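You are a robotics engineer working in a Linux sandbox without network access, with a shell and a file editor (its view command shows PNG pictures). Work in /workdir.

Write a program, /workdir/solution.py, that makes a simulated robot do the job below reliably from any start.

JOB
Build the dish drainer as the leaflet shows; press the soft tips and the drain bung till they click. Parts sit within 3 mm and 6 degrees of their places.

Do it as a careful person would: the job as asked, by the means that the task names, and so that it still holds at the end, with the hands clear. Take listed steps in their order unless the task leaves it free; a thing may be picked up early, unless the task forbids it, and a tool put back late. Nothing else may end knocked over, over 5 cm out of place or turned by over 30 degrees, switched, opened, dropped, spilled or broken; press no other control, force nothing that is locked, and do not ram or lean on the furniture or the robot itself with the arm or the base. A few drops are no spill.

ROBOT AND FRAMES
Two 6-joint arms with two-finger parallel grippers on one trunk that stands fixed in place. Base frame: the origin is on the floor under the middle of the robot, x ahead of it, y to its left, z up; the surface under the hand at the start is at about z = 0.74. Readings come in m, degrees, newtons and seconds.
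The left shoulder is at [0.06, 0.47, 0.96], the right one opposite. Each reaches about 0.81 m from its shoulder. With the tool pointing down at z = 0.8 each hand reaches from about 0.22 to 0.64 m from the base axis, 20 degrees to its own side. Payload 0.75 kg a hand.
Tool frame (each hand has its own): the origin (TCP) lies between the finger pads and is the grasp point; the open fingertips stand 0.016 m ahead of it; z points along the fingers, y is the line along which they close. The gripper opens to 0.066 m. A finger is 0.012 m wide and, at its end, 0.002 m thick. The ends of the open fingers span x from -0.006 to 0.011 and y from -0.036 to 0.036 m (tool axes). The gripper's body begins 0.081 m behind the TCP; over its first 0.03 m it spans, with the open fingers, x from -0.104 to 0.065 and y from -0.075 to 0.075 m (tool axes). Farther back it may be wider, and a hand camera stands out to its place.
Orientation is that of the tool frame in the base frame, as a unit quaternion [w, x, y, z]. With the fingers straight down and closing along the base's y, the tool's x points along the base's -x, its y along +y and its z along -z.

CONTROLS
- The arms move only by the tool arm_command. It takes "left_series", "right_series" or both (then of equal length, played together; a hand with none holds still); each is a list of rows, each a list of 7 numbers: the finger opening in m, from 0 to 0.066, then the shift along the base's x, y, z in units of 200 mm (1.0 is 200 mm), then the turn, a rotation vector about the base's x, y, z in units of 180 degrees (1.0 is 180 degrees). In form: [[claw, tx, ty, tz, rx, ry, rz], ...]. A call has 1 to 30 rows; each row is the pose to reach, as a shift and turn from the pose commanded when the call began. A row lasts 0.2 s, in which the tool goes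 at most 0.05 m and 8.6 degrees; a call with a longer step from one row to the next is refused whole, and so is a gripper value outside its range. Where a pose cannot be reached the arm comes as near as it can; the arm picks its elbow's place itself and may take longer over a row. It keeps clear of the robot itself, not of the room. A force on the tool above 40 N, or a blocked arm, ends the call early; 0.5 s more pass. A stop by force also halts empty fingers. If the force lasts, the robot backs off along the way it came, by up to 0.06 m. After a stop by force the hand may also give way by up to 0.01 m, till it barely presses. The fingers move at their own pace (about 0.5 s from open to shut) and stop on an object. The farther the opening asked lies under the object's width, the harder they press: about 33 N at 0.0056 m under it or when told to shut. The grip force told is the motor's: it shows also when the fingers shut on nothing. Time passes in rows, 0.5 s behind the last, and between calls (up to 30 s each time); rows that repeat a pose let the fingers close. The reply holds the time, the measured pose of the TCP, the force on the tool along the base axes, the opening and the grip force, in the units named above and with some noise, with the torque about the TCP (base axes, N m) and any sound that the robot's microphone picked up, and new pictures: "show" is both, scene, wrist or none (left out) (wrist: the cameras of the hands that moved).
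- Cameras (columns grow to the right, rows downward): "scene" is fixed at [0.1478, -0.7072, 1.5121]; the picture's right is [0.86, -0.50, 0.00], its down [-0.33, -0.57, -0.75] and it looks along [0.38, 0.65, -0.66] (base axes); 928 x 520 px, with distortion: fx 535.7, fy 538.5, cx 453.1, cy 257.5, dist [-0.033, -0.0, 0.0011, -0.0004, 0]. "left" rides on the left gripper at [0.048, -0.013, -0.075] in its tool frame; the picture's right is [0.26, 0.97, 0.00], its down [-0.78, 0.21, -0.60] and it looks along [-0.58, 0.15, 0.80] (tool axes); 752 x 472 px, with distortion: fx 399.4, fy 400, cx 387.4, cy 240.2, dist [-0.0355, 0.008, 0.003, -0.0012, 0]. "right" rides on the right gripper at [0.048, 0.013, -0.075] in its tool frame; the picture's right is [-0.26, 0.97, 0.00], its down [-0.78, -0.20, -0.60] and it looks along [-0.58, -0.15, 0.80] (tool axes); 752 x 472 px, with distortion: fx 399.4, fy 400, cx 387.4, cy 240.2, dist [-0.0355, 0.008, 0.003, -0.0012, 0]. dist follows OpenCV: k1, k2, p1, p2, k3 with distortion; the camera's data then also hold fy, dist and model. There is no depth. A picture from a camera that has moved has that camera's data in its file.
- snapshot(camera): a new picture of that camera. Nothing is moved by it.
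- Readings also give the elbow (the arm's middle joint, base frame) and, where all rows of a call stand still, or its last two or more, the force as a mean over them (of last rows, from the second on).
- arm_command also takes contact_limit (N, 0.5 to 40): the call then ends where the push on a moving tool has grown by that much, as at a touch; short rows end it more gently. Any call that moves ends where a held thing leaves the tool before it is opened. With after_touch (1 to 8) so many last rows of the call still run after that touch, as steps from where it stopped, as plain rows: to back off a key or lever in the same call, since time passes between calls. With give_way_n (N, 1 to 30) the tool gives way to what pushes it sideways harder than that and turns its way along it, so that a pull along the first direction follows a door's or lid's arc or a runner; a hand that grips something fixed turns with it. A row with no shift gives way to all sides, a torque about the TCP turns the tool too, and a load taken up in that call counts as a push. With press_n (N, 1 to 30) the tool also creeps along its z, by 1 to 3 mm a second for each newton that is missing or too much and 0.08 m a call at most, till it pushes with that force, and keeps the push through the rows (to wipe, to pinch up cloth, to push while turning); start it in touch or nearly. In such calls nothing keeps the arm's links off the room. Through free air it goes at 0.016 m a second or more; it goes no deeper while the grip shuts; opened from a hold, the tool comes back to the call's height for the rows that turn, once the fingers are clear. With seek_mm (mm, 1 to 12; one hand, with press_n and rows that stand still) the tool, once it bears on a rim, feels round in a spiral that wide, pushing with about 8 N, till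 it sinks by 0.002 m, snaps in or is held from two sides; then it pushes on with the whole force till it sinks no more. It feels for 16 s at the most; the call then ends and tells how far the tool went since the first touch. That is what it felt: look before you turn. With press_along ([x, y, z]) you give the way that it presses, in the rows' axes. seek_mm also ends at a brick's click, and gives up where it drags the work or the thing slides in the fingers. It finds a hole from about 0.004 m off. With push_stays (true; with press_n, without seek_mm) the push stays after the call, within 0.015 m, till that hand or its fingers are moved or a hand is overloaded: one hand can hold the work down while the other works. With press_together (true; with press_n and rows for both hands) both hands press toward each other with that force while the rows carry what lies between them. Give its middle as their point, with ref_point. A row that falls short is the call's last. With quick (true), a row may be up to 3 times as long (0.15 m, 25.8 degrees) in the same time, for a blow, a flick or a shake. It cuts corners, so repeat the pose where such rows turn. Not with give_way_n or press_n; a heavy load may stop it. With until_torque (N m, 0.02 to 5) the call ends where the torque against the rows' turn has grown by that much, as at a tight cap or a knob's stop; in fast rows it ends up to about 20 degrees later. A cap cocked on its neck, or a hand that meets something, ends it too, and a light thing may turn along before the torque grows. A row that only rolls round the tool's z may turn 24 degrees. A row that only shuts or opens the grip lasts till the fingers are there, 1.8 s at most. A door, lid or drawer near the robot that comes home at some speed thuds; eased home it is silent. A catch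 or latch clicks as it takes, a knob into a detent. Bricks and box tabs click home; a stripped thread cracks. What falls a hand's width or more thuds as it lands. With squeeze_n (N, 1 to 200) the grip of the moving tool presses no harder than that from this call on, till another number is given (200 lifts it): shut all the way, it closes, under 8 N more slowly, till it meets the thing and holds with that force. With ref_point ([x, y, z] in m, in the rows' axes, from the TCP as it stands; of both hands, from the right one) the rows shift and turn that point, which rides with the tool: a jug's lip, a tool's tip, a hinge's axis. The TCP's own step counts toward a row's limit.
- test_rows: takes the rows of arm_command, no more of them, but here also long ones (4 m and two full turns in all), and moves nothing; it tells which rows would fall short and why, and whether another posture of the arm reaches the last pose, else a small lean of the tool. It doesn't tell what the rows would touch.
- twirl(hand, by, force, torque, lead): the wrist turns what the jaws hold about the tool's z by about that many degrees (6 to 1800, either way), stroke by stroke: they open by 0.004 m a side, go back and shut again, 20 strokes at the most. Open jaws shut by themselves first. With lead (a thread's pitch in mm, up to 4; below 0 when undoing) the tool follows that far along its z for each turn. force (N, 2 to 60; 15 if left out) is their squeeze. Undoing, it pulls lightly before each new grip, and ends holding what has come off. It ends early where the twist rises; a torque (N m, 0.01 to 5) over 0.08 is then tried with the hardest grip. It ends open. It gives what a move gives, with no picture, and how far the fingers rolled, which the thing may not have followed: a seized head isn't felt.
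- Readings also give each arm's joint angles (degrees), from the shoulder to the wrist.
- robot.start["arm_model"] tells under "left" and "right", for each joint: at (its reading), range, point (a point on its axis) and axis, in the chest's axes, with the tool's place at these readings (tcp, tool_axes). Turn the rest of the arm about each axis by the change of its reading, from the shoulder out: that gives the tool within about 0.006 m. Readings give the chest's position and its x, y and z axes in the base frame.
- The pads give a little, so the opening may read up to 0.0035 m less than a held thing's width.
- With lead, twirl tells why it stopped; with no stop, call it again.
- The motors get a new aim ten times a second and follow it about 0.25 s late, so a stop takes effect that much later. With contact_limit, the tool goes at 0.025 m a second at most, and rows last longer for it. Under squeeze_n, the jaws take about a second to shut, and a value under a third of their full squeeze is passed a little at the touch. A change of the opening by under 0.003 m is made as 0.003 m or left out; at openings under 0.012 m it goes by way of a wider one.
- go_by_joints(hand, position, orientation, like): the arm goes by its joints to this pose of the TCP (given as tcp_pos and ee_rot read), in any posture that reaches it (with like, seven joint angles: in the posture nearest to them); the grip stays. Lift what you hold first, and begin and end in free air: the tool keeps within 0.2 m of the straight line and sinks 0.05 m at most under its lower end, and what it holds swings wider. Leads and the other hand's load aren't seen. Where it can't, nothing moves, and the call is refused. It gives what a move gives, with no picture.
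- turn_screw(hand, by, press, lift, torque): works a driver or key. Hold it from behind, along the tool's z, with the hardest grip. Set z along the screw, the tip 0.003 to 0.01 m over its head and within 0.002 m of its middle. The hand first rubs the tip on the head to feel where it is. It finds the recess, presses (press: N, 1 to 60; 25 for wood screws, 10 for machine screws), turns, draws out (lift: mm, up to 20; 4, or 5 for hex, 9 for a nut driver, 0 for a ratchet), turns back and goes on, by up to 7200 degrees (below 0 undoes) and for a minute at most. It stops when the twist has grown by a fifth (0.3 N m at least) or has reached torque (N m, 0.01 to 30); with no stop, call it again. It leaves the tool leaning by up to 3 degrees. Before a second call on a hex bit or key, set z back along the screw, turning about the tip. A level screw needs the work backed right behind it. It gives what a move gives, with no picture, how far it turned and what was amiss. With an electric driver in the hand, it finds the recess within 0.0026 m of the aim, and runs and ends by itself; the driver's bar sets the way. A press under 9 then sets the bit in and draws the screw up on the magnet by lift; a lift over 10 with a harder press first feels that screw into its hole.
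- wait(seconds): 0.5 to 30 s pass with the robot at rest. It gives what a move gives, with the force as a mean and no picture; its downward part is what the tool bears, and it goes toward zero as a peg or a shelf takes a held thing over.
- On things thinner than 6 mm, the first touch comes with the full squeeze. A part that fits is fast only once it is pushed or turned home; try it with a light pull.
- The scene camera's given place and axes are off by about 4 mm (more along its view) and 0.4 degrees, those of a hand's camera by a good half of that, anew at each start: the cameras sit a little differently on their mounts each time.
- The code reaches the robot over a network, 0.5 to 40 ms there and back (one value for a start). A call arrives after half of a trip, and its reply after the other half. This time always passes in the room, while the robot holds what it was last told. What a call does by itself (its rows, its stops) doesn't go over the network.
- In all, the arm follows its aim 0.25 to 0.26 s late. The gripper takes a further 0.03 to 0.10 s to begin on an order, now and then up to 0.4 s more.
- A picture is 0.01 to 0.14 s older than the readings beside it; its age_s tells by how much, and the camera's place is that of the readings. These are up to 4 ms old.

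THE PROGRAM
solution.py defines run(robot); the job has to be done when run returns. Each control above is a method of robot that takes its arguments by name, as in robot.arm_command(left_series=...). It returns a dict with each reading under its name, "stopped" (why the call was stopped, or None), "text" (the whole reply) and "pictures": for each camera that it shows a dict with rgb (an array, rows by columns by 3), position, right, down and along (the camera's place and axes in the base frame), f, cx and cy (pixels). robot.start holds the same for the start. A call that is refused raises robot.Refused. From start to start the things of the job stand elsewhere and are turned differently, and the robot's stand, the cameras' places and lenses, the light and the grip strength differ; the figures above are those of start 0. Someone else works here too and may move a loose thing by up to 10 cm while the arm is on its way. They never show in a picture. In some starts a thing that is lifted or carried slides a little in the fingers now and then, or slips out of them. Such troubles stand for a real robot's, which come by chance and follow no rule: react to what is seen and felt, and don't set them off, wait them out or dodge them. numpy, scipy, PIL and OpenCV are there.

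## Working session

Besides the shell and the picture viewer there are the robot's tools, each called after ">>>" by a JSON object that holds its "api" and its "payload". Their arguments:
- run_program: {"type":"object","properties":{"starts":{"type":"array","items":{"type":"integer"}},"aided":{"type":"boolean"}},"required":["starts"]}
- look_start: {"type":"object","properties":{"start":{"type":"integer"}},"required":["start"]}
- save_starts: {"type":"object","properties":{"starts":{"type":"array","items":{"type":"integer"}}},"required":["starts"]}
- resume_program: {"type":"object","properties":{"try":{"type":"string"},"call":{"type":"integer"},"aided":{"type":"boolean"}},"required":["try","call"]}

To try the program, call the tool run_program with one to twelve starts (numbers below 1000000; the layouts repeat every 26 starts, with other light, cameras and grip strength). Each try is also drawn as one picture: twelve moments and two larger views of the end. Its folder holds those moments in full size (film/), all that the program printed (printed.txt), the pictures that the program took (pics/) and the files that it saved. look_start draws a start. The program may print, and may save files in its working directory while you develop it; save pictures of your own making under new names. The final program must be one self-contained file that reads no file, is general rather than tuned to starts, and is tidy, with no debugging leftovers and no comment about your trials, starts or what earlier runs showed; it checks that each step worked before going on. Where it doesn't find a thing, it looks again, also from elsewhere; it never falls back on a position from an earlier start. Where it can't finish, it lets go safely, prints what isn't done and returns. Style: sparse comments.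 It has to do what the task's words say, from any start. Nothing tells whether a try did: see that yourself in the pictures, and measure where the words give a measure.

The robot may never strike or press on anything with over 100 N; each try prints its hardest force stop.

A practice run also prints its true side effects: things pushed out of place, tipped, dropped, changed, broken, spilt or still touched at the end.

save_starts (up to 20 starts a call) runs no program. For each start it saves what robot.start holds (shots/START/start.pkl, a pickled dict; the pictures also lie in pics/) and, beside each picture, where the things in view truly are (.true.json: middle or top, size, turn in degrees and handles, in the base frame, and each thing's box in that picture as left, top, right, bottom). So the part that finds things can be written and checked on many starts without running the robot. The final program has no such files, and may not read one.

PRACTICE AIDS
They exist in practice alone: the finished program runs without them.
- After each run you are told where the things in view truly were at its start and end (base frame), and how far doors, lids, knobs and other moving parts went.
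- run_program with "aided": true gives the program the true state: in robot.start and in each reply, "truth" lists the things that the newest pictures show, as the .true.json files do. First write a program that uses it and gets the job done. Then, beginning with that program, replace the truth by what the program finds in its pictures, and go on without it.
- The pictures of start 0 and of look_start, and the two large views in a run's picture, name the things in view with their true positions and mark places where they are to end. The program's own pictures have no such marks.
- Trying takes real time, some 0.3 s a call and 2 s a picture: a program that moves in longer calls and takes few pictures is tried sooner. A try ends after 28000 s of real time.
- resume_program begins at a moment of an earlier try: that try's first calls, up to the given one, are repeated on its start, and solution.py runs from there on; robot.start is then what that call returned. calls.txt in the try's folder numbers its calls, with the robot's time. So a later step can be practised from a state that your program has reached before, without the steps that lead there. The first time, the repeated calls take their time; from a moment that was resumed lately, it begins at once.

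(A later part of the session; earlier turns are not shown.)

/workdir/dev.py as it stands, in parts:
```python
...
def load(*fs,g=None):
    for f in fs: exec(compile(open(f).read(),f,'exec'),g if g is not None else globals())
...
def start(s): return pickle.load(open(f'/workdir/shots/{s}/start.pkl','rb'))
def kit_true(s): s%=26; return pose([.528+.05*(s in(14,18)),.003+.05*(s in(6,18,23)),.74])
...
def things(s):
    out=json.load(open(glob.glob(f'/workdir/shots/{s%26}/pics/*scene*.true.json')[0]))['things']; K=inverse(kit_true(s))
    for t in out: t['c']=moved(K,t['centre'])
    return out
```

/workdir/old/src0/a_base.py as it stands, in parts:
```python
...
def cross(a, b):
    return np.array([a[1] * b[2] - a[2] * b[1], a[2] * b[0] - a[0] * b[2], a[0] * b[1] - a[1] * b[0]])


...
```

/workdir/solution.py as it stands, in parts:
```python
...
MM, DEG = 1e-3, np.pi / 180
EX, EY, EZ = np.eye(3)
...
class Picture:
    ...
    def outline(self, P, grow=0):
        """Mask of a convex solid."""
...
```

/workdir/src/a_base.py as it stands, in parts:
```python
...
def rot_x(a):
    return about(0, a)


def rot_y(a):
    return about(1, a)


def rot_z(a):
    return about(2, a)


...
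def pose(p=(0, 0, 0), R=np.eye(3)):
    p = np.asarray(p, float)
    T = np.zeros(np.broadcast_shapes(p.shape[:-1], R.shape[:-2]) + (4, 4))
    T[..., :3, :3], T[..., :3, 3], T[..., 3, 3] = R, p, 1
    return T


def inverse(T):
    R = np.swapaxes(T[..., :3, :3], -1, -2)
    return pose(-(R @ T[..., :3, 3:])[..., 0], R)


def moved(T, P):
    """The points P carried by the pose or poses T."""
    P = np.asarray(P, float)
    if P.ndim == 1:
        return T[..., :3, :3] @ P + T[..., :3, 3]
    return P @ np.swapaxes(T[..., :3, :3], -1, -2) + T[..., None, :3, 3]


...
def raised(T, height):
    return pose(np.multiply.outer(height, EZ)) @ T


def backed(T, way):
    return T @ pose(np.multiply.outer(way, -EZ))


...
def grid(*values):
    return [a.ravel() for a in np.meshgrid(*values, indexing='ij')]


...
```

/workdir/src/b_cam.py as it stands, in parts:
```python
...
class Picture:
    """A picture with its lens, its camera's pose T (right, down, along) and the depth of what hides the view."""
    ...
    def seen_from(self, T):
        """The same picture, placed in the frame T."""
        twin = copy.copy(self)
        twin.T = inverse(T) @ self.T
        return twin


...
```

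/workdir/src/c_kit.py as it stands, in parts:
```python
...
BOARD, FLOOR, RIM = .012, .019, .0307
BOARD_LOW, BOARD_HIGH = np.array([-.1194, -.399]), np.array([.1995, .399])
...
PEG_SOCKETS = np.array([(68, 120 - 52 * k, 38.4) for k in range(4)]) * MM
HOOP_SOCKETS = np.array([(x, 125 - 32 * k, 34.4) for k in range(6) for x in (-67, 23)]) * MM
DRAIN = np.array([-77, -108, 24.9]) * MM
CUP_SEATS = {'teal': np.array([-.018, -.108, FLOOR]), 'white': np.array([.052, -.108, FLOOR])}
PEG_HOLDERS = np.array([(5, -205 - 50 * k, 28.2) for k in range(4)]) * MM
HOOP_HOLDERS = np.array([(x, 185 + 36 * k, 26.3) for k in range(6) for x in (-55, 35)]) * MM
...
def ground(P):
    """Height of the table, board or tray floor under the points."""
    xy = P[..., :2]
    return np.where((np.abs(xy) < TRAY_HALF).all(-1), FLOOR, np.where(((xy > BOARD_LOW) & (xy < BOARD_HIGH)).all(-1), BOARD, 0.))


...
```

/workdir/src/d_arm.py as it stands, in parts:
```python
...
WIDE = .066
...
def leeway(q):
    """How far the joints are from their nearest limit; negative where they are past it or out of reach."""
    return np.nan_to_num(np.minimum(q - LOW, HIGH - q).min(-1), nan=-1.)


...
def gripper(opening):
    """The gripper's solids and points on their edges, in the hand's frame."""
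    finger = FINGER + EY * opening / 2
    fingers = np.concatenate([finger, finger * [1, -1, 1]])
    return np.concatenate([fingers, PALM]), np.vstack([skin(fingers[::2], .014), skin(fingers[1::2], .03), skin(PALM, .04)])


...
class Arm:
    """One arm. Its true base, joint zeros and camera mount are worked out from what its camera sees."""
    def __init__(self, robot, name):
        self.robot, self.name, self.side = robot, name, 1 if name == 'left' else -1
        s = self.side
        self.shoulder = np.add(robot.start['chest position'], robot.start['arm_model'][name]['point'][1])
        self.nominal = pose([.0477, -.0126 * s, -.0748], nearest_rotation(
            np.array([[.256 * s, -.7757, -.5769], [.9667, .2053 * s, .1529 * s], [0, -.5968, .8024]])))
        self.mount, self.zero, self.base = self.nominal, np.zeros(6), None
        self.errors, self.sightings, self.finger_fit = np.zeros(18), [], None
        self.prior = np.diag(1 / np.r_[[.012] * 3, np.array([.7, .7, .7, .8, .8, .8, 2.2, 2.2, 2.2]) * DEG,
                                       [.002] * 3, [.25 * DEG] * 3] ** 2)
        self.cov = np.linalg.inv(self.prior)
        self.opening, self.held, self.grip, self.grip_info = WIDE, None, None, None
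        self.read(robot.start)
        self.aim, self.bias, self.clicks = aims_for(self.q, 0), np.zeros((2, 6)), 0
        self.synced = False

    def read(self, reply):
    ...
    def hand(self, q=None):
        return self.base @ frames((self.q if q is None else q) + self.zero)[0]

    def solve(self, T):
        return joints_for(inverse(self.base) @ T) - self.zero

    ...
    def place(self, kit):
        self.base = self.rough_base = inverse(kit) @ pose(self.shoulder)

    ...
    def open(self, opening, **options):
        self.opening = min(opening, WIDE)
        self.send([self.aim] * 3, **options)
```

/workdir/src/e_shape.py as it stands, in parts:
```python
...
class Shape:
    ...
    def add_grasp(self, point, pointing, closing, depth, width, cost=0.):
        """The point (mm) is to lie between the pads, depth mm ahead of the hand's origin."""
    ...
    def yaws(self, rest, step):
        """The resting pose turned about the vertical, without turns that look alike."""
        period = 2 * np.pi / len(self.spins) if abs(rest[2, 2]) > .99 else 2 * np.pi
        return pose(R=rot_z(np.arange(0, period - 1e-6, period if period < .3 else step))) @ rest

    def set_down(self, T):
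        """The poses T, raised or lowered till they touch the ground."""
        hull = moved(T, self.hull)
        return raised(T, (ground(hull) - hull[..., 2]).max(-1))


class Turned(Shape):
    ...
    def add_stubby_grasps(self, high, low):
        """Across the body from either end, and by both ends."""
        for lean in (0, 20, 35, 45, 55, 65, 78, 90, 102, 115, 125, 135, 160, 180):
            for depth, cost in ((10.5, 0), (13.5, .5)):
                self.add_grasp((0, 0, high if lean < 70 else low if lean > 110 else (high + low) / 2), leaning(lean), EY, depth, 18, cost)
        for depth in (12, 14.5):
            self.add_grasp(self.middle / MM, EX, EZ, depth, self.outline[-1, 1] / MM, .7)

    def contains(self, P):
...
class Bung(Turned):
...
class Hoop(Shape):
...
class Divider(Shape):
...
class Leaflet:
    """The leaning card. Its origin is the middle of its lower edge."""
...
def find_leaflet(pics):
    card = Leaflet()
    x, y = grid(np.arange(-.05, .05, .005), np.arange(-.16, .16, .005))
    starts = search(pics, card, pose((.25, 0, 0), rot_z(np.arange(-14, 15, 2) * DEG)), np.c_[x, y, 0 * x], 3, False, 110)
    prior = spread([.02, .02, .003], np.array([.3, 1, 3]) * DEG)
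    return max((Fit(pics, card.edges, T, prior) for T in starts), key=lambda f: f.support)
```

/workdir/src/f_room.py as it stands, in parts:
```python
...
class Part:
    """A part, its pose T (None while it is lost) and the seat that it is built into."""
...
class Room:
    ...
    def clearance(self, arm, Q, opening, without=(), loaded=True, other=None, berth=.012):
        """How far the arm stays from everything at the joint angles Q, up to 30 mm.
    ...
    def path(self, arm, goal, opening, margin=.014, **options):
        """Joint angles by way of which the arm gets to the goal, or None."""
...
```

```bash
cd /workdir && cat > src/g_plan.py <<'E'


# ---------------------------------------------------------------- choosing grasps

LEAD, LIFT, CHANGE = .045, .042, 2.
NOBODY = np.zeros((0, 8, 3))


class Seat:
    """Where a part goes, how deep it goes in and how hard it may be pushed. With a base, the place rides on that part."""

    def __init__(self, name, place, depth, force, clicks=False, base=None):
        self.name, self.place, self.depth, self.force, self.clicks, self.base = name, place, depth, force, clicks, base

    @property
    def T(self):
        return self.base.T @ pose(self.place) if self.base else pose(self.place)


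def strain(Q):
    return 4 * DEG / (leeway(Q) + 2 * DEG) + .06 * (np.abs(Q[..., 3]) + np.abs(Q[..., 5]))


class Plan:
    """Ways to get a part into a seat, by setting it down or passing it on where one grasp will not do."""

    def __init__(self, room, part, seat, play=PLAY):
        self.room, self.part, self.seat, self.shape, self.play = room, part, seat, part.shape, play
        self.ahead = {arm: self.table(arm, seat.T[None], seat.depth + .02)[0][0] for arm in room.arms}
        self.lays = None

    def table(self, arm, poses, lift, grasps=None, widths=None):
        """For each pose of the part and each grasp: the cost of handling it there, and the best spin."""
        shape = self.shape
        extra = shape.costs if grasps is None else np.zeros(1)
        grasps, widths = (shape.grasps, shape.widths) if grasps is None else (grasps, widths)
        H = poses[:, None, None] @ (shape.spins[None] @ grasps[:, None])
        cost = np.full(H.shape[:3], np.inf)
        tips = H[..., 2, 3] + .015 * H[..., 2, 2] - (widths[:, None] + self.play) / 2 * np.abs(H[..., 2, 1])
        at = np.nonzero((H[..., 2, 2] < .3) & (tips > ground(H[..., :3, 3]) - .002))
        Q = arm.solve(np.stack([H[at], backed(H[at], LEAD), raised(H[at], lift)]))
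        good = (leeway(Q) > .5 * DEG).all(0) & (np.abs(Q[1:] - Q[0]) < .7).all((0, 2))
        for width in np.unique(widths):
            own = good & (widths[at[1]] == width)
            if own.any():
                clear = self.room.clearance(arm, Q[:, own].reshape(-1, 6), min(width + self.play, WIDE), [self.part], False, NOBODY).reshape(3, -1)
                clear = np.minimum(clear[0], clear[1:].min(0) - .001)
                here = tuple(a[own] for a in at)
                cost[here] = np.where(clear > self.play / 10, .003 / (np.maximum(clear, 0) + .001) + strain(Q[:, own]).max(0) + extra[here[1]], np.inf)
        return cost.min(2), cost.argmin(2)

    def free_spots(self):
        x, y = grid(np.arange(-.25, -.13, .015), np.arange(-.4, .4, .02))
        B = np.vstack([self.room.fixed, self.room.things(self.part)])
        room = np.minimum(cKDTree(B[:, :2]).query(np.c_[x, y])[0], BOARD_LOW[0] - x + .015) - self.shape.size
        middle = np.mean([arm.base[1, 3] for arm in self.room.arms])
        best = {np.argmin(np.abs(y - middle - side) + np.abs(x + .19) + 6 * np.maximum(.06 - room, 0)) for side in (0, -.17, .17)}
        return [np.array([x[i], y[i], 0]) for i in best if room[i] > .02]

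    def widen(self):
        """Allows for one more change of grasp."""
        shape, arms = self.shape, self.room.arms
        if shape.lays:
            if self.lays is None:
                turned = np.concatenate([shape.yaws(rest, 20 * DEG) for rest in shape.rests[:shape.lays]])
                self.lays = shape.set_down(np.concatenate([pose(spot) @ turned for spot in self.free_spots()] + [np.zeros((0, 4, 4))]))
                self.at_lays = {arm: self.table(arm, self.lays, LIFT)[0] for arm in arms}
            self.from_lays = np.min([(self.at_lays[arm] + self.ahead[arm]).min(1) for arm in arms], 0) + CHANGE + .3 * (self.lays[:, 2, 2] < .9)
            further = {arm: (self.at_lays[arm] + self.from_lays[:, None]).min(0, initial=np.inf) for arm in arms}
        else:
            P = shape.grasps[:, :3, 3] + shape.grasps[:, :3, 2] * .008
            apart = norm(P[:, None] - P[None], axis=2)
            crowding = np.where(apart > .029, .03 / np.maximum(apart, .01), np.inf)
            further = {arm: (crowding + self.ahead[self.room.other(arm)]).min(1) + CHANGE for arm in arms}
        self.before, self.ahead = self.ahead, {arm: np.minimum(self.ahead[arm], further[arm]) for arm in arms}

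    def pick(self):
        """The arm, grasp and width with which to take the part, or None."""
        tables = {arm: self.table(arm, self.part.T[None], LIFT) for arm in self.room.arms}
        for changes in range(3):
            if changes:
                self.widen()
            arm = min(tables, key=lambda a: (tables[a][0][0] + self.ahead[a]).min())
            total = tables[arm][0][0] + self.ahead[arm]
            if total.min() < 4.5 + 3.5 * changes:
                break
        k = total.argmin()
        self.cost = total[k]
        return (arm, self.shape.spins[tables[arm][1][0, k]] @ self.shape.grasps[k], self.shape.widths[k]) if total[k] < np.inf else None

    def onward(self, arm):
        """What to do with the part in this hand: ('seat', pose), ('lay', pose), ('pass', how) or None."""
        held = inverse(arm.grip)[None], np.array([arm.grip_width])
        cost, spin = self.table(arm, self.seat.T[None], self.seat.depth + .02, *held)
        best = cost[0, 0], ('seat', self.seat.T @ self.shape.spins[spin[0, 0]])
        for changes in range(2):
            if best[0] < 3.5 + 3.5 * changes:
                break
            self.widen()
            if self.shape.lays and len(self.lays):
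                cost, spin = self.table(arm, self.lays, LIFT, *held)
                i = (cost[:, 0] + self.from_lays).argmin()
                other = cost[i, 0] + self.from_lays[i], ('lay', self.lays[i] @ self.shape.spins[spin[i, 0]])
            else:
                other = self.passing(arm)
            best = min(best, other, key=lambda option: option[0])
        self.cost = best[0]
        return best[1] if best[0] < np.inf else None

    def passing(self, giver):
        """Cost of a handover, with the giver's joint angles and the taker's grasp and width."""
        room, shape, taker = self.room, self.shape, self.room.other(giver)
        k, s = grid(np.nonzero(self.before[taker] < np.inf)[0], np.arange(len(shape.spins)))
        G = shape.spins[s] @ shape.grasps[k]
        meeting = giver.grip @ G
        cost = self.before[taker][k] + CHANGE + .3 * meeting[:, 2, 2]
        order = [i for i in np.argsort(cost) if meeting[i, 2, 2] < .55][:600]
        solids, points = gripper(round(min(giver.grip_width + self.play, WIDE), 3))
        clear = np.array([min(gap(solids, moved(meeting[i], gripper(round(shape.widths[k[i]] + self.play, 3))[1])).min(),
                              gap(gripper(round(shape.widths[k[i]] + self.play, 3))[0], moved(inverse(meeting[i]), points)).min()) for i in order])
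        cost = cost[order] + np.where(clear > .005, .012 / np.maximum(clear, .001), np.inf)
        middle = np.mean([arm.base[:3, 3] for arm in room.arms], 0)
        bearing, tilt, roll = grid(np.arange(-120, 121, 20) * DEG, np.arange(0, 91, 15) * DEG, np.arange(0, 360, 20) * DEG)
        places = middle + np.c_[tuple(grid((.32, .42), (-.08, 0, .08), (.02,)))]
        H = pose(places[:, None], rot_z(bearing) @ rot_y(np.pi - tilt) @ rot_z(roll)).reshape(-1, 4, 4)
        H = H[(leeway(giver.solve(np.stack([H, backed(H, LEAD)]))) > 4 * DEG).all(0)]
        own, options = giver.solve(H), []
        for n in np.argsort(cost)[:min(40, (cost < np.inf).sum())]:
            Q = taker.solve(np.stack([H @ meeting[order[n]], backed(H @ meeting[order[n]], LEAD + .01)]))
            total = np.where((leeway(Q) > 4 * DEG).all(0), cost[n] + strain(Q).max(0) + strain(own) + .1 * norm(own - giver.q, axis=1), np.inf)
            options += [(total[j], order[n], own[j], Q[:, j]) for j in np.argsort(total)[:3] if total[j] < np.inf]
        for total, i, q, Q in sorted(options, key=lambda option: option[0])[:30]:
            width = shape.widths[k[i]]
            if room.clearance(giver, q[None], giver.grip_width + self.play, other=NOBODY)[0] > .02 and \
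                    room.clearance(taker, Q, width + self.play, [self.part], other=giver.solids(q, giver.grip_width), berth=0).min() > .005:
                return total, ('pass', (q, G[i], width))
        return np.inf, None
E
sed -i 's/self.opening, self.held, self.grip, self.grip_info = WIDE, None, None, None/self.opening, self.held, self.grip, self.grip_info, self.grip_width = WIDE, None, None, None, 0\n        self.park = np.array([5 * s, -25, 115, 0, 80, 0]) * DEG/' src/d_arm.py
cat > tplan.py <<'E'
from dev import *
rng=np.random.default_rng(int(os.environ.get('SEED',0)))
SH=dict(tip=Tip(),bung=Bung(),peg=Peg(),hoop=Hoop(),teal=Cup(True),white=Cup(False),div=Divider())
def world(s):
    class Rb: pass
    rb=Rb(); rb.start=start(s); A=[Arm(rb,h) for h in('left','right')]; K=kit_true(s)
    for a in A: a.place(K); a.q=a.park.copy(); a.width=WIDE
    R=Room(A,K); R.wary=False; lf=find_leaflet([Picture(rb.start['pictures']['scene']).seen_from(K)]); R.leaflet=moved(lf.T,Leaflet().solid)
    P=dict(peg=[Part(SH['peg'],pose(h*[1,1,0]+EZ*BOARD)) for h in PEG_HOLDERS],hoop=[Part(SH['hoop'],pose((-.01,y,BOARD))) for y in HOOP_HOLDERS[::-2,1]],div=[Part(SH['div'],pose((.13,.29,BOARD)))],tip=[])
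    for t in things(s):
        k={'soft':'tip','teal':'teal','whit':'white'}.get(t['name'][:4])
        if k:
            sh=SH[k]; R0=rot_z(rng.uniform(0,6.28))@rot_y(t['tilt']*DEG) if t['tilt']>30 else rot_z(t['yaw']*DEG+np.pi/2*rng.integers(2))
            P.setdefault(k,[]).append(Part(sh,sh.set_down(pose(t['c'],R0)@pose(-sh.middle))))
    ex=json.load(open('extra.json')).get(str(s),{}) if os.path.exists('extra.json') else {}
    b=ex.get('bung',[.137,.086]); P['bung']=[Part(SH['bung'],SH['bung'].set_down(pose([b[0],b[1],0],rot_z(b[2] if len(b)>2 else rng.uniform(0,6.28)))@SH['bung'].rests[0]))]
    while len(P['tip'])<4: P['tip'].append(Part(SH['tip'],pose((-.2,-.42+.03*len(P['tip']),0))))
    R.parts=sum(P.values(),[]); return R,P
def desc(arm,H): 
    q=arm.solve(H); return '%s t%.0f a%.0f q%s'%(arm.name[0],np.degrees(np.arccos(-H[2,2])),np.degrees(np.arctan2(H[1,2],H[0,2])),np.round(q/DEG).astype(int).tolist())
def go(R,arm,H,op,log):
    q=arm.solve(H); p=R.path(arm,q,op)
    if p is None: log.append('NOPATH')
    elif len(p)>1: log.append('via%d'%(len(p)-1))
    arm.q=q
def do(R,part,seat,V):
    t=time.process_time(); log=[]; out=''
    for leg in range(6):
        holder=[a for a in R.arms if a.held]; pl=Plan(R,part,seat)
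        if not holder:
            r=pl.pick()
            if r is None: out+='FAILPICK'; break
            arm,G,w=r; R.other(arm).q=R.other(arm).park; H=part.T@G; log.append('pick %.1f '%pl.cost+desc(arm,H)); go(R,arm,backed(H,LEAD),min(w+PLAY,WIDE),log); out+='%s%.0f'%(arm.name[0].upper(),pl.cost)
            arm.held,arm.grip,arm.grip_width,arm.width=part,inverse(G),w,w; arm.q=arm.solve(raised(H,LIFT)); continue
        arm=holder[0]; r=pl.onward(arm)
        if r is None: out+='FAILON'; arm.held=None; break
        if r[0]=='pass':
            q,G,w=r[1]; go(R,arm,arm.hand(q),arm.width,log); R.things(); tk=R.other(arm); log.append('pass '+desc(arm,arm.hand())+' > '+desc(tk,part.T@G))
            p=R.path(tk,tk.solve(backed(part.T@G,LEAD)),w+PLAY,berth=.003)
            if p is None: log.append('NOPATH')
            tk.q=tk.solve(part.T@G); tk.held,tk.grip,tk.grip_width,tk.width=part,inverse(G),w,w; arm.held=None; arm.q=arm.park; out+='>'; continue
        H=r[1]@inverse(arm.grip); log.append(r[0]+' %.1f '%pl.cost+desc(arm,H)); go(R,arm,raised(H,seat.depth+.02 if r[0]=='seat' else LIFT),arm.width,log)
        arm.held=None; part.T=r[1]; arm.q=arm.solve(backed(H,LEAD))
        if r[0]=='seat': break
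        out+='_'
    part.T=seat.T
    if V: print(' ',seat.name,'%.1fs'%(time.process_time()-t),' | '.join(log))
    return out+'!'*log.count('NOPATH')
def job(s,V):
    R,P=world(s); t=time.process_time(); o=[do(R,P['bung'][0],Seat('bung',DRAIN-EZ*.008,.008,30),V)]
    order=[1,2,0,3]
    for p,k in zip(P['peg'],order): o.append(do(R,p,Seat('peg%d'%k,PEG_SOCKETS[k]*[1,1,0]+EZ*FLOOR,.0194,8),V))
    for p,b in zip(P['tip'],P['peg']): o.append(do(R,p,Seat('tip',EZ*.088,.012,30,True,b),V))
    for p,y in zip(P['hoop'],HOOP_SOCKETS[::-2,1]): o.append(do(R,p,Seat('hoop',(-.022,y,FLOOR),.0154,8),V))
    for k in('white','teal'): o.append(do(R,P[k][0],Seat(k,CUP_SEATS[k],.011,8),V))
    o.append(do(R,P['div'][0],Seat('div',EZ*.003,.082,8,base=P['teal'][0]),V))
    print(s,' '.join(o),'%.0fs'%(time.process_time()-t),flush=True)
if __name__=='__main__':
    for s in sys.argv[2:]: job(int(s),int(sys.argv[1]))
E
python3 tplan.py 1 0 2>&1 | cut -c1-330
```

```text
  bung 1.7s 
  peg1 0.2s pick 1.6 r t65 a-30 q[49, 45, 87, -77, 66, 127] | via1 | seat 1.1 r t65 a60 q[41, 66, 42, 65, 19, -73] | via1
  peg2 0.2s pick 0.9 r t45 a-30 q[40, 34, 94, -59, 51, 109] | via1 | seat 0.5 r t45 a45 q[42, 60, 43, 4, 32, -6] | via1
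  peg0 0.4s pick 3.7 r t20 a-60 q[28, 40, 82, -23, 60, -80]
  peg3 0.2s pick 0.8 r t35 a75 q[1, 30, 97, 44, 52, -102] | via1 | seat 0.4 r t35 a45 q[38, 56, 46, 6, 44, -10]
  tip 0.1s pick 2.7 r t12 a-83 q[28, 24, 124, -19, 37, -54] | seat 1.3 r t78 a30 q[51, 65, 51, -122, 24, 129] | via1
  tip 0.2s pick 2.9 r t45 a177 q[22, 55, 71, 18, 95, -160] | via2 | seat 0.6 r t45 a45 q[42, 58, 44, 4, 33, -6] | via1
  tip 3.8s pick 4.7 r t0 a0 q[30, 41, 85, 0, 55, -1] | via1 | lay 4.1 r t0 a0 q[60, 54, 60, 0, 66, 0] | via1 | pick 1.4 l t20 a-90 q[-55, 44, 85, -19, 37, 49] | seat 0.5 l t20 a-30 q[-33, 52, 46, 1, 62, -4]
  tip 0.1s pick 1.5 r t35 a-150 q[29, 39, 101, -1, 74, -1] | seat 0.7 r t35 a60 q[35, 56, 43, 19, 50, 147] | via1
  hoop 0.4s pick 1.3 l t30 a-60 q[-2, 24, 105, -40, 41, 23] | seat 0.4 l t30 a-60 q[-46, 54, 47, -9, 50, -45] | NOPATH
  hoop 0.3s pick 1.3 l t30 a-75 q[-5, 28, 98, -38, 50, 17] | seat 0.5 l t30 a-75 q[-41, 51, 54, -21, 52, -34] | NOPATH
  hoop 0.3s pick 0.9 l t15 a-60 q[-16, 28, 93, -14, 49, -9] | seat 0.5 l t15 a-60 q[-43, 54, 43, -5, 68, -42] | via2
  hoop 0.2s pick 0.9 l t15 a-75 q[-19, 32, 86, -15, 54, -12] | seat 0.4 l t15 a-75 q[-39, 50, 52, -10, 66, -37] | via1
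  hoop 0.1s pick 0.8 l t15 a-75 q[-23, 34, 82, -14, 55, -17] | seat 0.4 l t15 a-75 q[-37, 45, 62, -10, 62, -33] | via1
  hoop 0.1s pick 0.7 l t0 a0 q[-31, 44, 62, 0, 74, -31] | seat 0.5 l t0 a0 q[-37, 50, 49, 0, 80, -37]
  white 0.1s pick 0.9 r t20 a17 q[2, 41, 78, 7, 43, -19] | seat 0.6 r t20 a0 q[39, 57, 41, -14, 66, 43] | via1
  teal 0.2s pick 0.7 r t20 a18 q[20, 54, 49, -1, 57, 3] | via1 | seat 0.4 r t20 a-0 q[44, 44, 68, -17, 55, 52] | via1
  div 0.2s pick 3.8 l t20 a0 q[-19, 51, 60, 8, 50, -23] | NOPATH
0 FAILPICK R2 R1 R4FAILON R1 R3 R3 R5_L1 R2 L1! L1! L1 L1 L1 L1 R1 R1 L4FAILON! 9s
```

```bash
cd /workdir && cat > t.py <<'E'
from tplan import *
R,P=world(0); L,Rr=R.arms
b=P['bung'][0]; pl=Plan(R,b,Seat('bung',DRAIN-EZ*.008,.008,30)); print(b.T[:3,2],b.middle)
for a in R.arms: print(a.name,pl.ahead[a].round(1), pl.table(a,b.T[None],LIFT)[0].round(1))
pl.widen(); print(pl.free_spots(),pl.from_lays.round(0))
p=P['peg'][2]; pl=Plan(R,p,Seat('peg',PEG_SOCKETS[0]*[1,1,0]+EZ*FLOOR,.0194,8)); arm,G,w=pl.pick(); print(G,pl.before[L].round(1))
arm.held,arm.grip,arm.grip_width,arm.width=p,inverse(G),w,w; arm.q=arm.solve(raised(p.T@G,LIFT))
pl=Plan(R,p,pl.seat); pl.widen()
def tr(f,e,a):
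    if f.f_code.co_name=='passing' and e=='return':
        l=f.f_locals; print(len(l['order']),np.sort(l['clear'])[::-1][:20]*1e3,len(l['H']),len(l['options']),l['middle'])
    return tr
sys.settrace(tr); print(pl.passing(arm))
E
python3 t.py 2>&1 | cut -c1-330
```

```text
[0.99 0.1  0.  ] [0.14 0.09 0.02]
left [inf inf inf inf inf inf inf inf inf inf inf 2.7 inf inf inf inf inf inf inf inf inf inf inf inf inf inf inf inf inf inf inf inf inf inf inf inf inf inf inf inf inf inf inf inf inf inf inf
 inf inf inf inf inf inf inf inf inf inf inf inf inf] [[inf inf inf inf inf inf inf inf inf inf inf inf inf inf inf inf inf inf inf inf inf inf inf inf inf inf inf inf inf inf inf inf inf inf inf inf inf inf inf inf inf inf inf inf inf inf
  inf inf inf inf inf inf inf inf inf inf inf inf inf inf]]
right [0.8 0.8 1.1 1.1 0.8 0.8 1.3 1.3 1.  1.1 1.4 1.6 inf inf inf inf inf inf inf inf inf inf inf inf inf inf inf inf inf inf inf inf inf inf inf inf inf inf inf inf inf inf inf inf inf inf inf
 inf inf inf inf inf inf inf inf inf inf inf inf inf] [[inf inf inf inf inf inf inf inf inf inf inf inf inf inf inf inf inf inf inf inf inf inf inf inf inf inf inf inf inf inf inf inf inf inf inf inf inf inf inf inf inf inf inf inf inf inf
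  inf inf inf inf inf inf inf inf inf inf inf inf inf inf]]
[array([-0.19,  0.16,  0.  ]), array([-0.19, -0.18,  0.  ]), array([-0.19,  0.  ,  0.  ])] [inf inf inf inf  7. inf inf inf inf inf inf inf inf inf  6. inf inf inf inf inf inf inf  8. inf inf inf inf inf inf inf inf inf  6. inf inf inf inf inf inf inf  7.  7. inf inf inf inf inf
 inf inf  6.  6. inf inf inf]
[[-0.94  0.    0.34  0.  ]
 [ 0.    1.    0.    0.  ]
 [-0.34  0.   -0.94  0.09]
 [ 0.    0.    0.    1.  ]] [0.3 0.5 0.4 0.6 0.7 0.9 1.4 1.4 0.4 0.5 0.5 0.6 0.8 1.  1.5 1.4 0.4 0.5 0.6 0.7 1.  1.  1.5 1.5 0.5 0.6 0.8 0.9 1.1 inf 1.6 inf 0.7 1.7 0.9 inf 1.2 inf 1.6 inf 0.9 inf 1.9 inf 1.1 inf 2.
 inf inf inf inf inf inf inf inf inf 1.2 inf 2.1 inf inf inf inf inf inf inf inf inf inf inf inf inf inf inf inf inf inf inf inf inf inf inf inf inf inf inf inf inf inf inf inf inf inf inf
 inf inf]
369 [12.39 10.87 10.87  9.69  9.69  3.    3.    2.46  2.23  2.23  1.51  1.51  1.36  0.48  0.48  0.2   0.2  -0.13 -0.23 -0.23] 3525 15 [-0.47 -0.    0.22]
(np.float64(5.4277368191519635), ('pass', (array([0.83, 0.53, 1.15, 0.45, 1.15, 0.01]), array([[ 0.37,  0.5 , -0.78,  0.  ],
       [ 0.21, -0.87, -0.45,  0.  ],
       [-0.91,  0.  , -0.42,  0.04],
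       [ 0.  ,  0.  ,  0.  ,  1.  ]]), np.float64(0.01))))
```

```bash
cd /workdir && python3 - <<'E'
s=open('src/g_plan.py').read()
a=s.index("    def pick(self):"); b=s.index("    def onward(")
s=s[:a]+'''    def pick(self):
        """The arm, grasp and width with which to take the part, or None."""
        shape, arms = self.shape, self.room.arms
        tables = [self.table(arm, self.part.T[None], LIFT) for arm in arms]
        here, spins = np.array([t[0][0] for t in tables]), np.array([t[1][0] for t in tables])
        direct = total = here + [self.ahead[arm] for arm in arms]
        for changes in range(2 if shape.lays else 1):
            if total.min() > 4.5 + 3.5 * changes:
                self.widen()
                total = here + [self.ahead[arm] for arm in arms]
        checked = total == direct if not shape.lays else total > -1
        for _ in range(14):
            a, k = np.unravel_index(total.argmin(), total.shape)
            if checked[a, k]:
                break
            total[a, k] = min(direct[a, k], here[a, k] + self.passing(arms[a], inverse(shape.grasps[k]), shape.widths[k])[0] - .5)
            checked[a, k] = True
        total = np.where(checked, total, direct)
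        a, k = np.unravel_index(total.argmin(), total.shape)
        self.cost = total[a, k]
        return (arms[a], shape.spins[spins[a, k]] @ shape.grasps[k], shape.widths[k]) if total[a, k] < np.inf else None

'''+s[b:]
s=s.replace("        for changes in range(2):\n            if best[0]","        for changes in range(2 if self.shape.lays else 1):\n            if best[0]")
s=s.replace("other = self.passing(arm)","other = self.passing(arm, arm.grip, arm.grip_width)")
s=s.replace("""            if self.shape.lays and len(self.lays):
                cost""","""            if self.shape.lays:
                cost""")
a=s.index("    def passing(")
s=s[:a]+'''    def passing(self, giver, grip, width):
        """Cost of a handover, with the giver's joint angles and the taker's grasp and width."""
        room, shape, taker = self.room, self.shape, self.room.other(giver)
        k, s = grid(np.nonzero((self.before[taker] < np.inf) & (shape.widths == shape.widths[0]))[0], np.arange(0, len(shape.spins), 1 + len(shape.spins) // 20))
        G = shape.spins[s] @ shape.grasps[k]
        meeting = grip @ G
        (giving, given), (taking, taken) = gripper(width + self.play), gripper(shape.widths[0] + self.play)
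        clear = np.minimum(gap(giving, moved(meeting, taken)).min(1), gap(taking, moved(inverse(meeting), given)).min(1))
        cost = self.before[taker][k] + CHANGE + np.where(clear > .005, .01 / np.maximum(clear, .001), np.inf)
        middle = np.mean([arm.base[:3, 3] for arm in room.arms], 0)
        bearing, tilt, roll = grid(np.arange(-120, 121, 20) * DEG, np.arange(0, 106, 15) * DEG, np.arange(0, 360, 20) * DEG)
        places = middle + np.c_[tuple(grid((.32, .42), (-.08, 0, .08), (.03,)))]
        H = pose(places[:, None], rot_z(bearing) @ rot_y(np.pi - tilt) @ rot_z(roll)).reshape(-1, 4, 4)
        H = H[(leeway(giver.solve(np.stack([H, backed(H, LEAD)]))) > 4 * DEG).all(0)]
        own, options = giver.solve(H), []
        for i in np.argsort(cost)[:min(16, (cost < np.inf).sum())]:
            Q = taker.solve(np.stack([H @ meeting[i], backed(H @ meeting[i], LEAD + .01)]))
            total = np.where((leeway(Q) > 4 * DEG).all(0), cost[i] + np.abs(strain(Q)).max(0) + strain(own), np.inf)
            options += [(total[j], i, own[j], Q[:, j]) for j in np.argsort(total)[:3] if total[j] < np.inf]
        for total, i, q, Q in sorted(options, key=lambda option: option[0])[:20]:
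            if room.clearance(giver, q[None], width + self.play, other=NOBODY)[0] > .02 and \\
                    room.clearance(taker, Q, shape.widths[0] + self.play, [self.part], other=giver.solids(q, width), berth=0).min() > .005:
                return total, ('pass', (q, G[i], shape.widths[0]))
        return np.inf, None
'''
open('src/g_plan.py','w').write(s)
s=open('src/e_shape.py').read()
s=s.replace('''        """Across the body from either end, and by both ends."""''','''        """Across the body from either end; when it lies, also by both ends or from rim to rim."""''')
s=s.replace('''        for depth in (12, 14.5):
            self.add_grasp(self.middle / MM, EX, EZ, depth, self.outline[-1, 1] / MM, .7)
''','''        section = np.vstack([np.c_[0 * self.outline[:, 0], self.outline * [side, 1]] for side in (1, -1)]) / MM
        for skew, lean in zip(*grid((-62, -25, 25, 62, 90), (-48, -40, -25, 25, 40, 48))):
            closing = rot_x(skew * DEG) @ EY
            ends = section[np.argsort(section @ closing)[[0, -1]]] * [1, skew != 90, 1]
            pointing = EX * np.cos(lean * DEG) + np.cross(EX, closing) * np.sin(lean * DEG)
            self.add_grasp(ends.mean(0), pointing, closing, 12.5, 28 if skew != 90 else np.ptp(ends[:, 2]), 1.5)
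''')
open('src/e_shape.py','w').write(s)
E
cat > t.py <<'E'
from tplan import *
R,P=world(0); L,Rr=R.arms
p=P['hoop'][0]; seat=Seat('hoop',(-.022,HOOP_SOCKETS[-1,1],FLOOR),.0154,8); pl=Plan(R,p,seat); arm,G,w=pl.pick()
arm.held,arm.grip,arm.grip_width,arm.width=p,inverse(G),w,w; arm.q=arm.solve(raised(p.T@G,LIFT))
T=pl.onward(arm)[1]; q=arm.solve(raised(T@G,.035))
def tr(f,e,a):
    if f.f_code.co_name=='path' and e=='return':
        l=f.f_locals; print(l['spare'],len(l['nodes']),l['tried']); print(arm.hand(l['nodes'])[:,:3,3]); print(l['length'].round())
    return tr
sys.settrace(tr); print(R.path(arm,q,w))
E
python3 t.py 2>&1 | cut -c1-330
```

```text
[0.01 0.01] 47 {(0, np.int32(30)), (np.int32(3), np.int32(1)), (0, np.int32(8)), (0, np.int32(14)), (0, np.int32(11)), (0, np.int32(17)), (0, np.int32(23)), (np.int32(7), np.int32(1)), (0, np.int32(41)), (np.int32(9), np.int32(1)), (0, np.int32(1)), (0, np.int32(7)), (np.int32(11), np.int32(1)), (0, np.int32(4)), (0, np.int32(16
[[-0.01  0.37  0.15]
 [-0.02 -0.03  0.15]
 [-0.21  0.49  0.32]
 [-0.05  0.39  0.21]
 [ 0.02  0.12  0.23]
 [-0.1   0.42  0.25]
 [-0.01  0.28  0.29]
 [-0.01  0.37  0.19]
 [-0.02 -0.03  0.19]
 [-0.01  0.37  0.24]
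 [-0.01  0.37  0.3 ]
 [-0.02  0.39  0.22]
 [-0.03 -0.01  0.22]
 [-0.03  0.4   0.3 ]
 [-0.04  0.    0.3 ]
 [-0.01  0.37  0.27]
 [ 0.04  0.18  0.3 ]
 [ 0.04  0.18  0.3 ]
 [-0.02 -0.03  0.32]
 [-0.11  0.42  0.34]
 [-0.04  0.29  0.41]
 [-0.03  0.38  0.29]
 [ 0.02  0.21  0.33]
 [ 0.02  0.25  0.32]
 [-0.    0.05  0.35]
 [-0.06  0.39  0.31]
 [ 0.    0.23  0.36]
 [-0.02  0.32  0.34]
 [-0.    0.14  0.38]
 [-0.01  0.37  0.29]
 [ 0.03  0.18  0.32]
 [ 0.03  0.18  0.32]
 [-0.03 -0.03  0.34]
 [-0.01  0.37  0.31]
 [ 0.03  0.19  0.35]
 [ 0.04  0.17  0.35]
 [-0.03 -0.02  0.36]
 [-0.02  0.37  0.34]
 [ 0.02  0.19  0.38]
 [-0.02  0.38  0.3 ]
 [ 0.03  0.2   0.34]
 [ 0.02  0.19  0.33]
 [-0.04 -0.01  0.35]
 [-0.03  0.38  0.34]
 [ 0.02  0.22  0.38]
 [ 0.01  0.19  0.36]
 [-0.04 -0.    0.39]]
[[ 3.  0. 10. ...  9.  9. 14.]
 [ 0.  3. 19. ... 11. 10.  8.]
 [10. 19.  3. ... 11. 12. 17.]
 ...
 [ 9. 11. 11. ...  3.  4.  8.]
 [ 9. 10. 12. ...  4.  3.  8.]
 [14.  8. 17. ...  8.  8.  3.]]
[array([-0.03,  0.09,  1.8 , -0.62,  0.82,  0.3 ]), array([-0.8 ,  0.91,  0.77, -0.15,  0.95, -0.81])]
```

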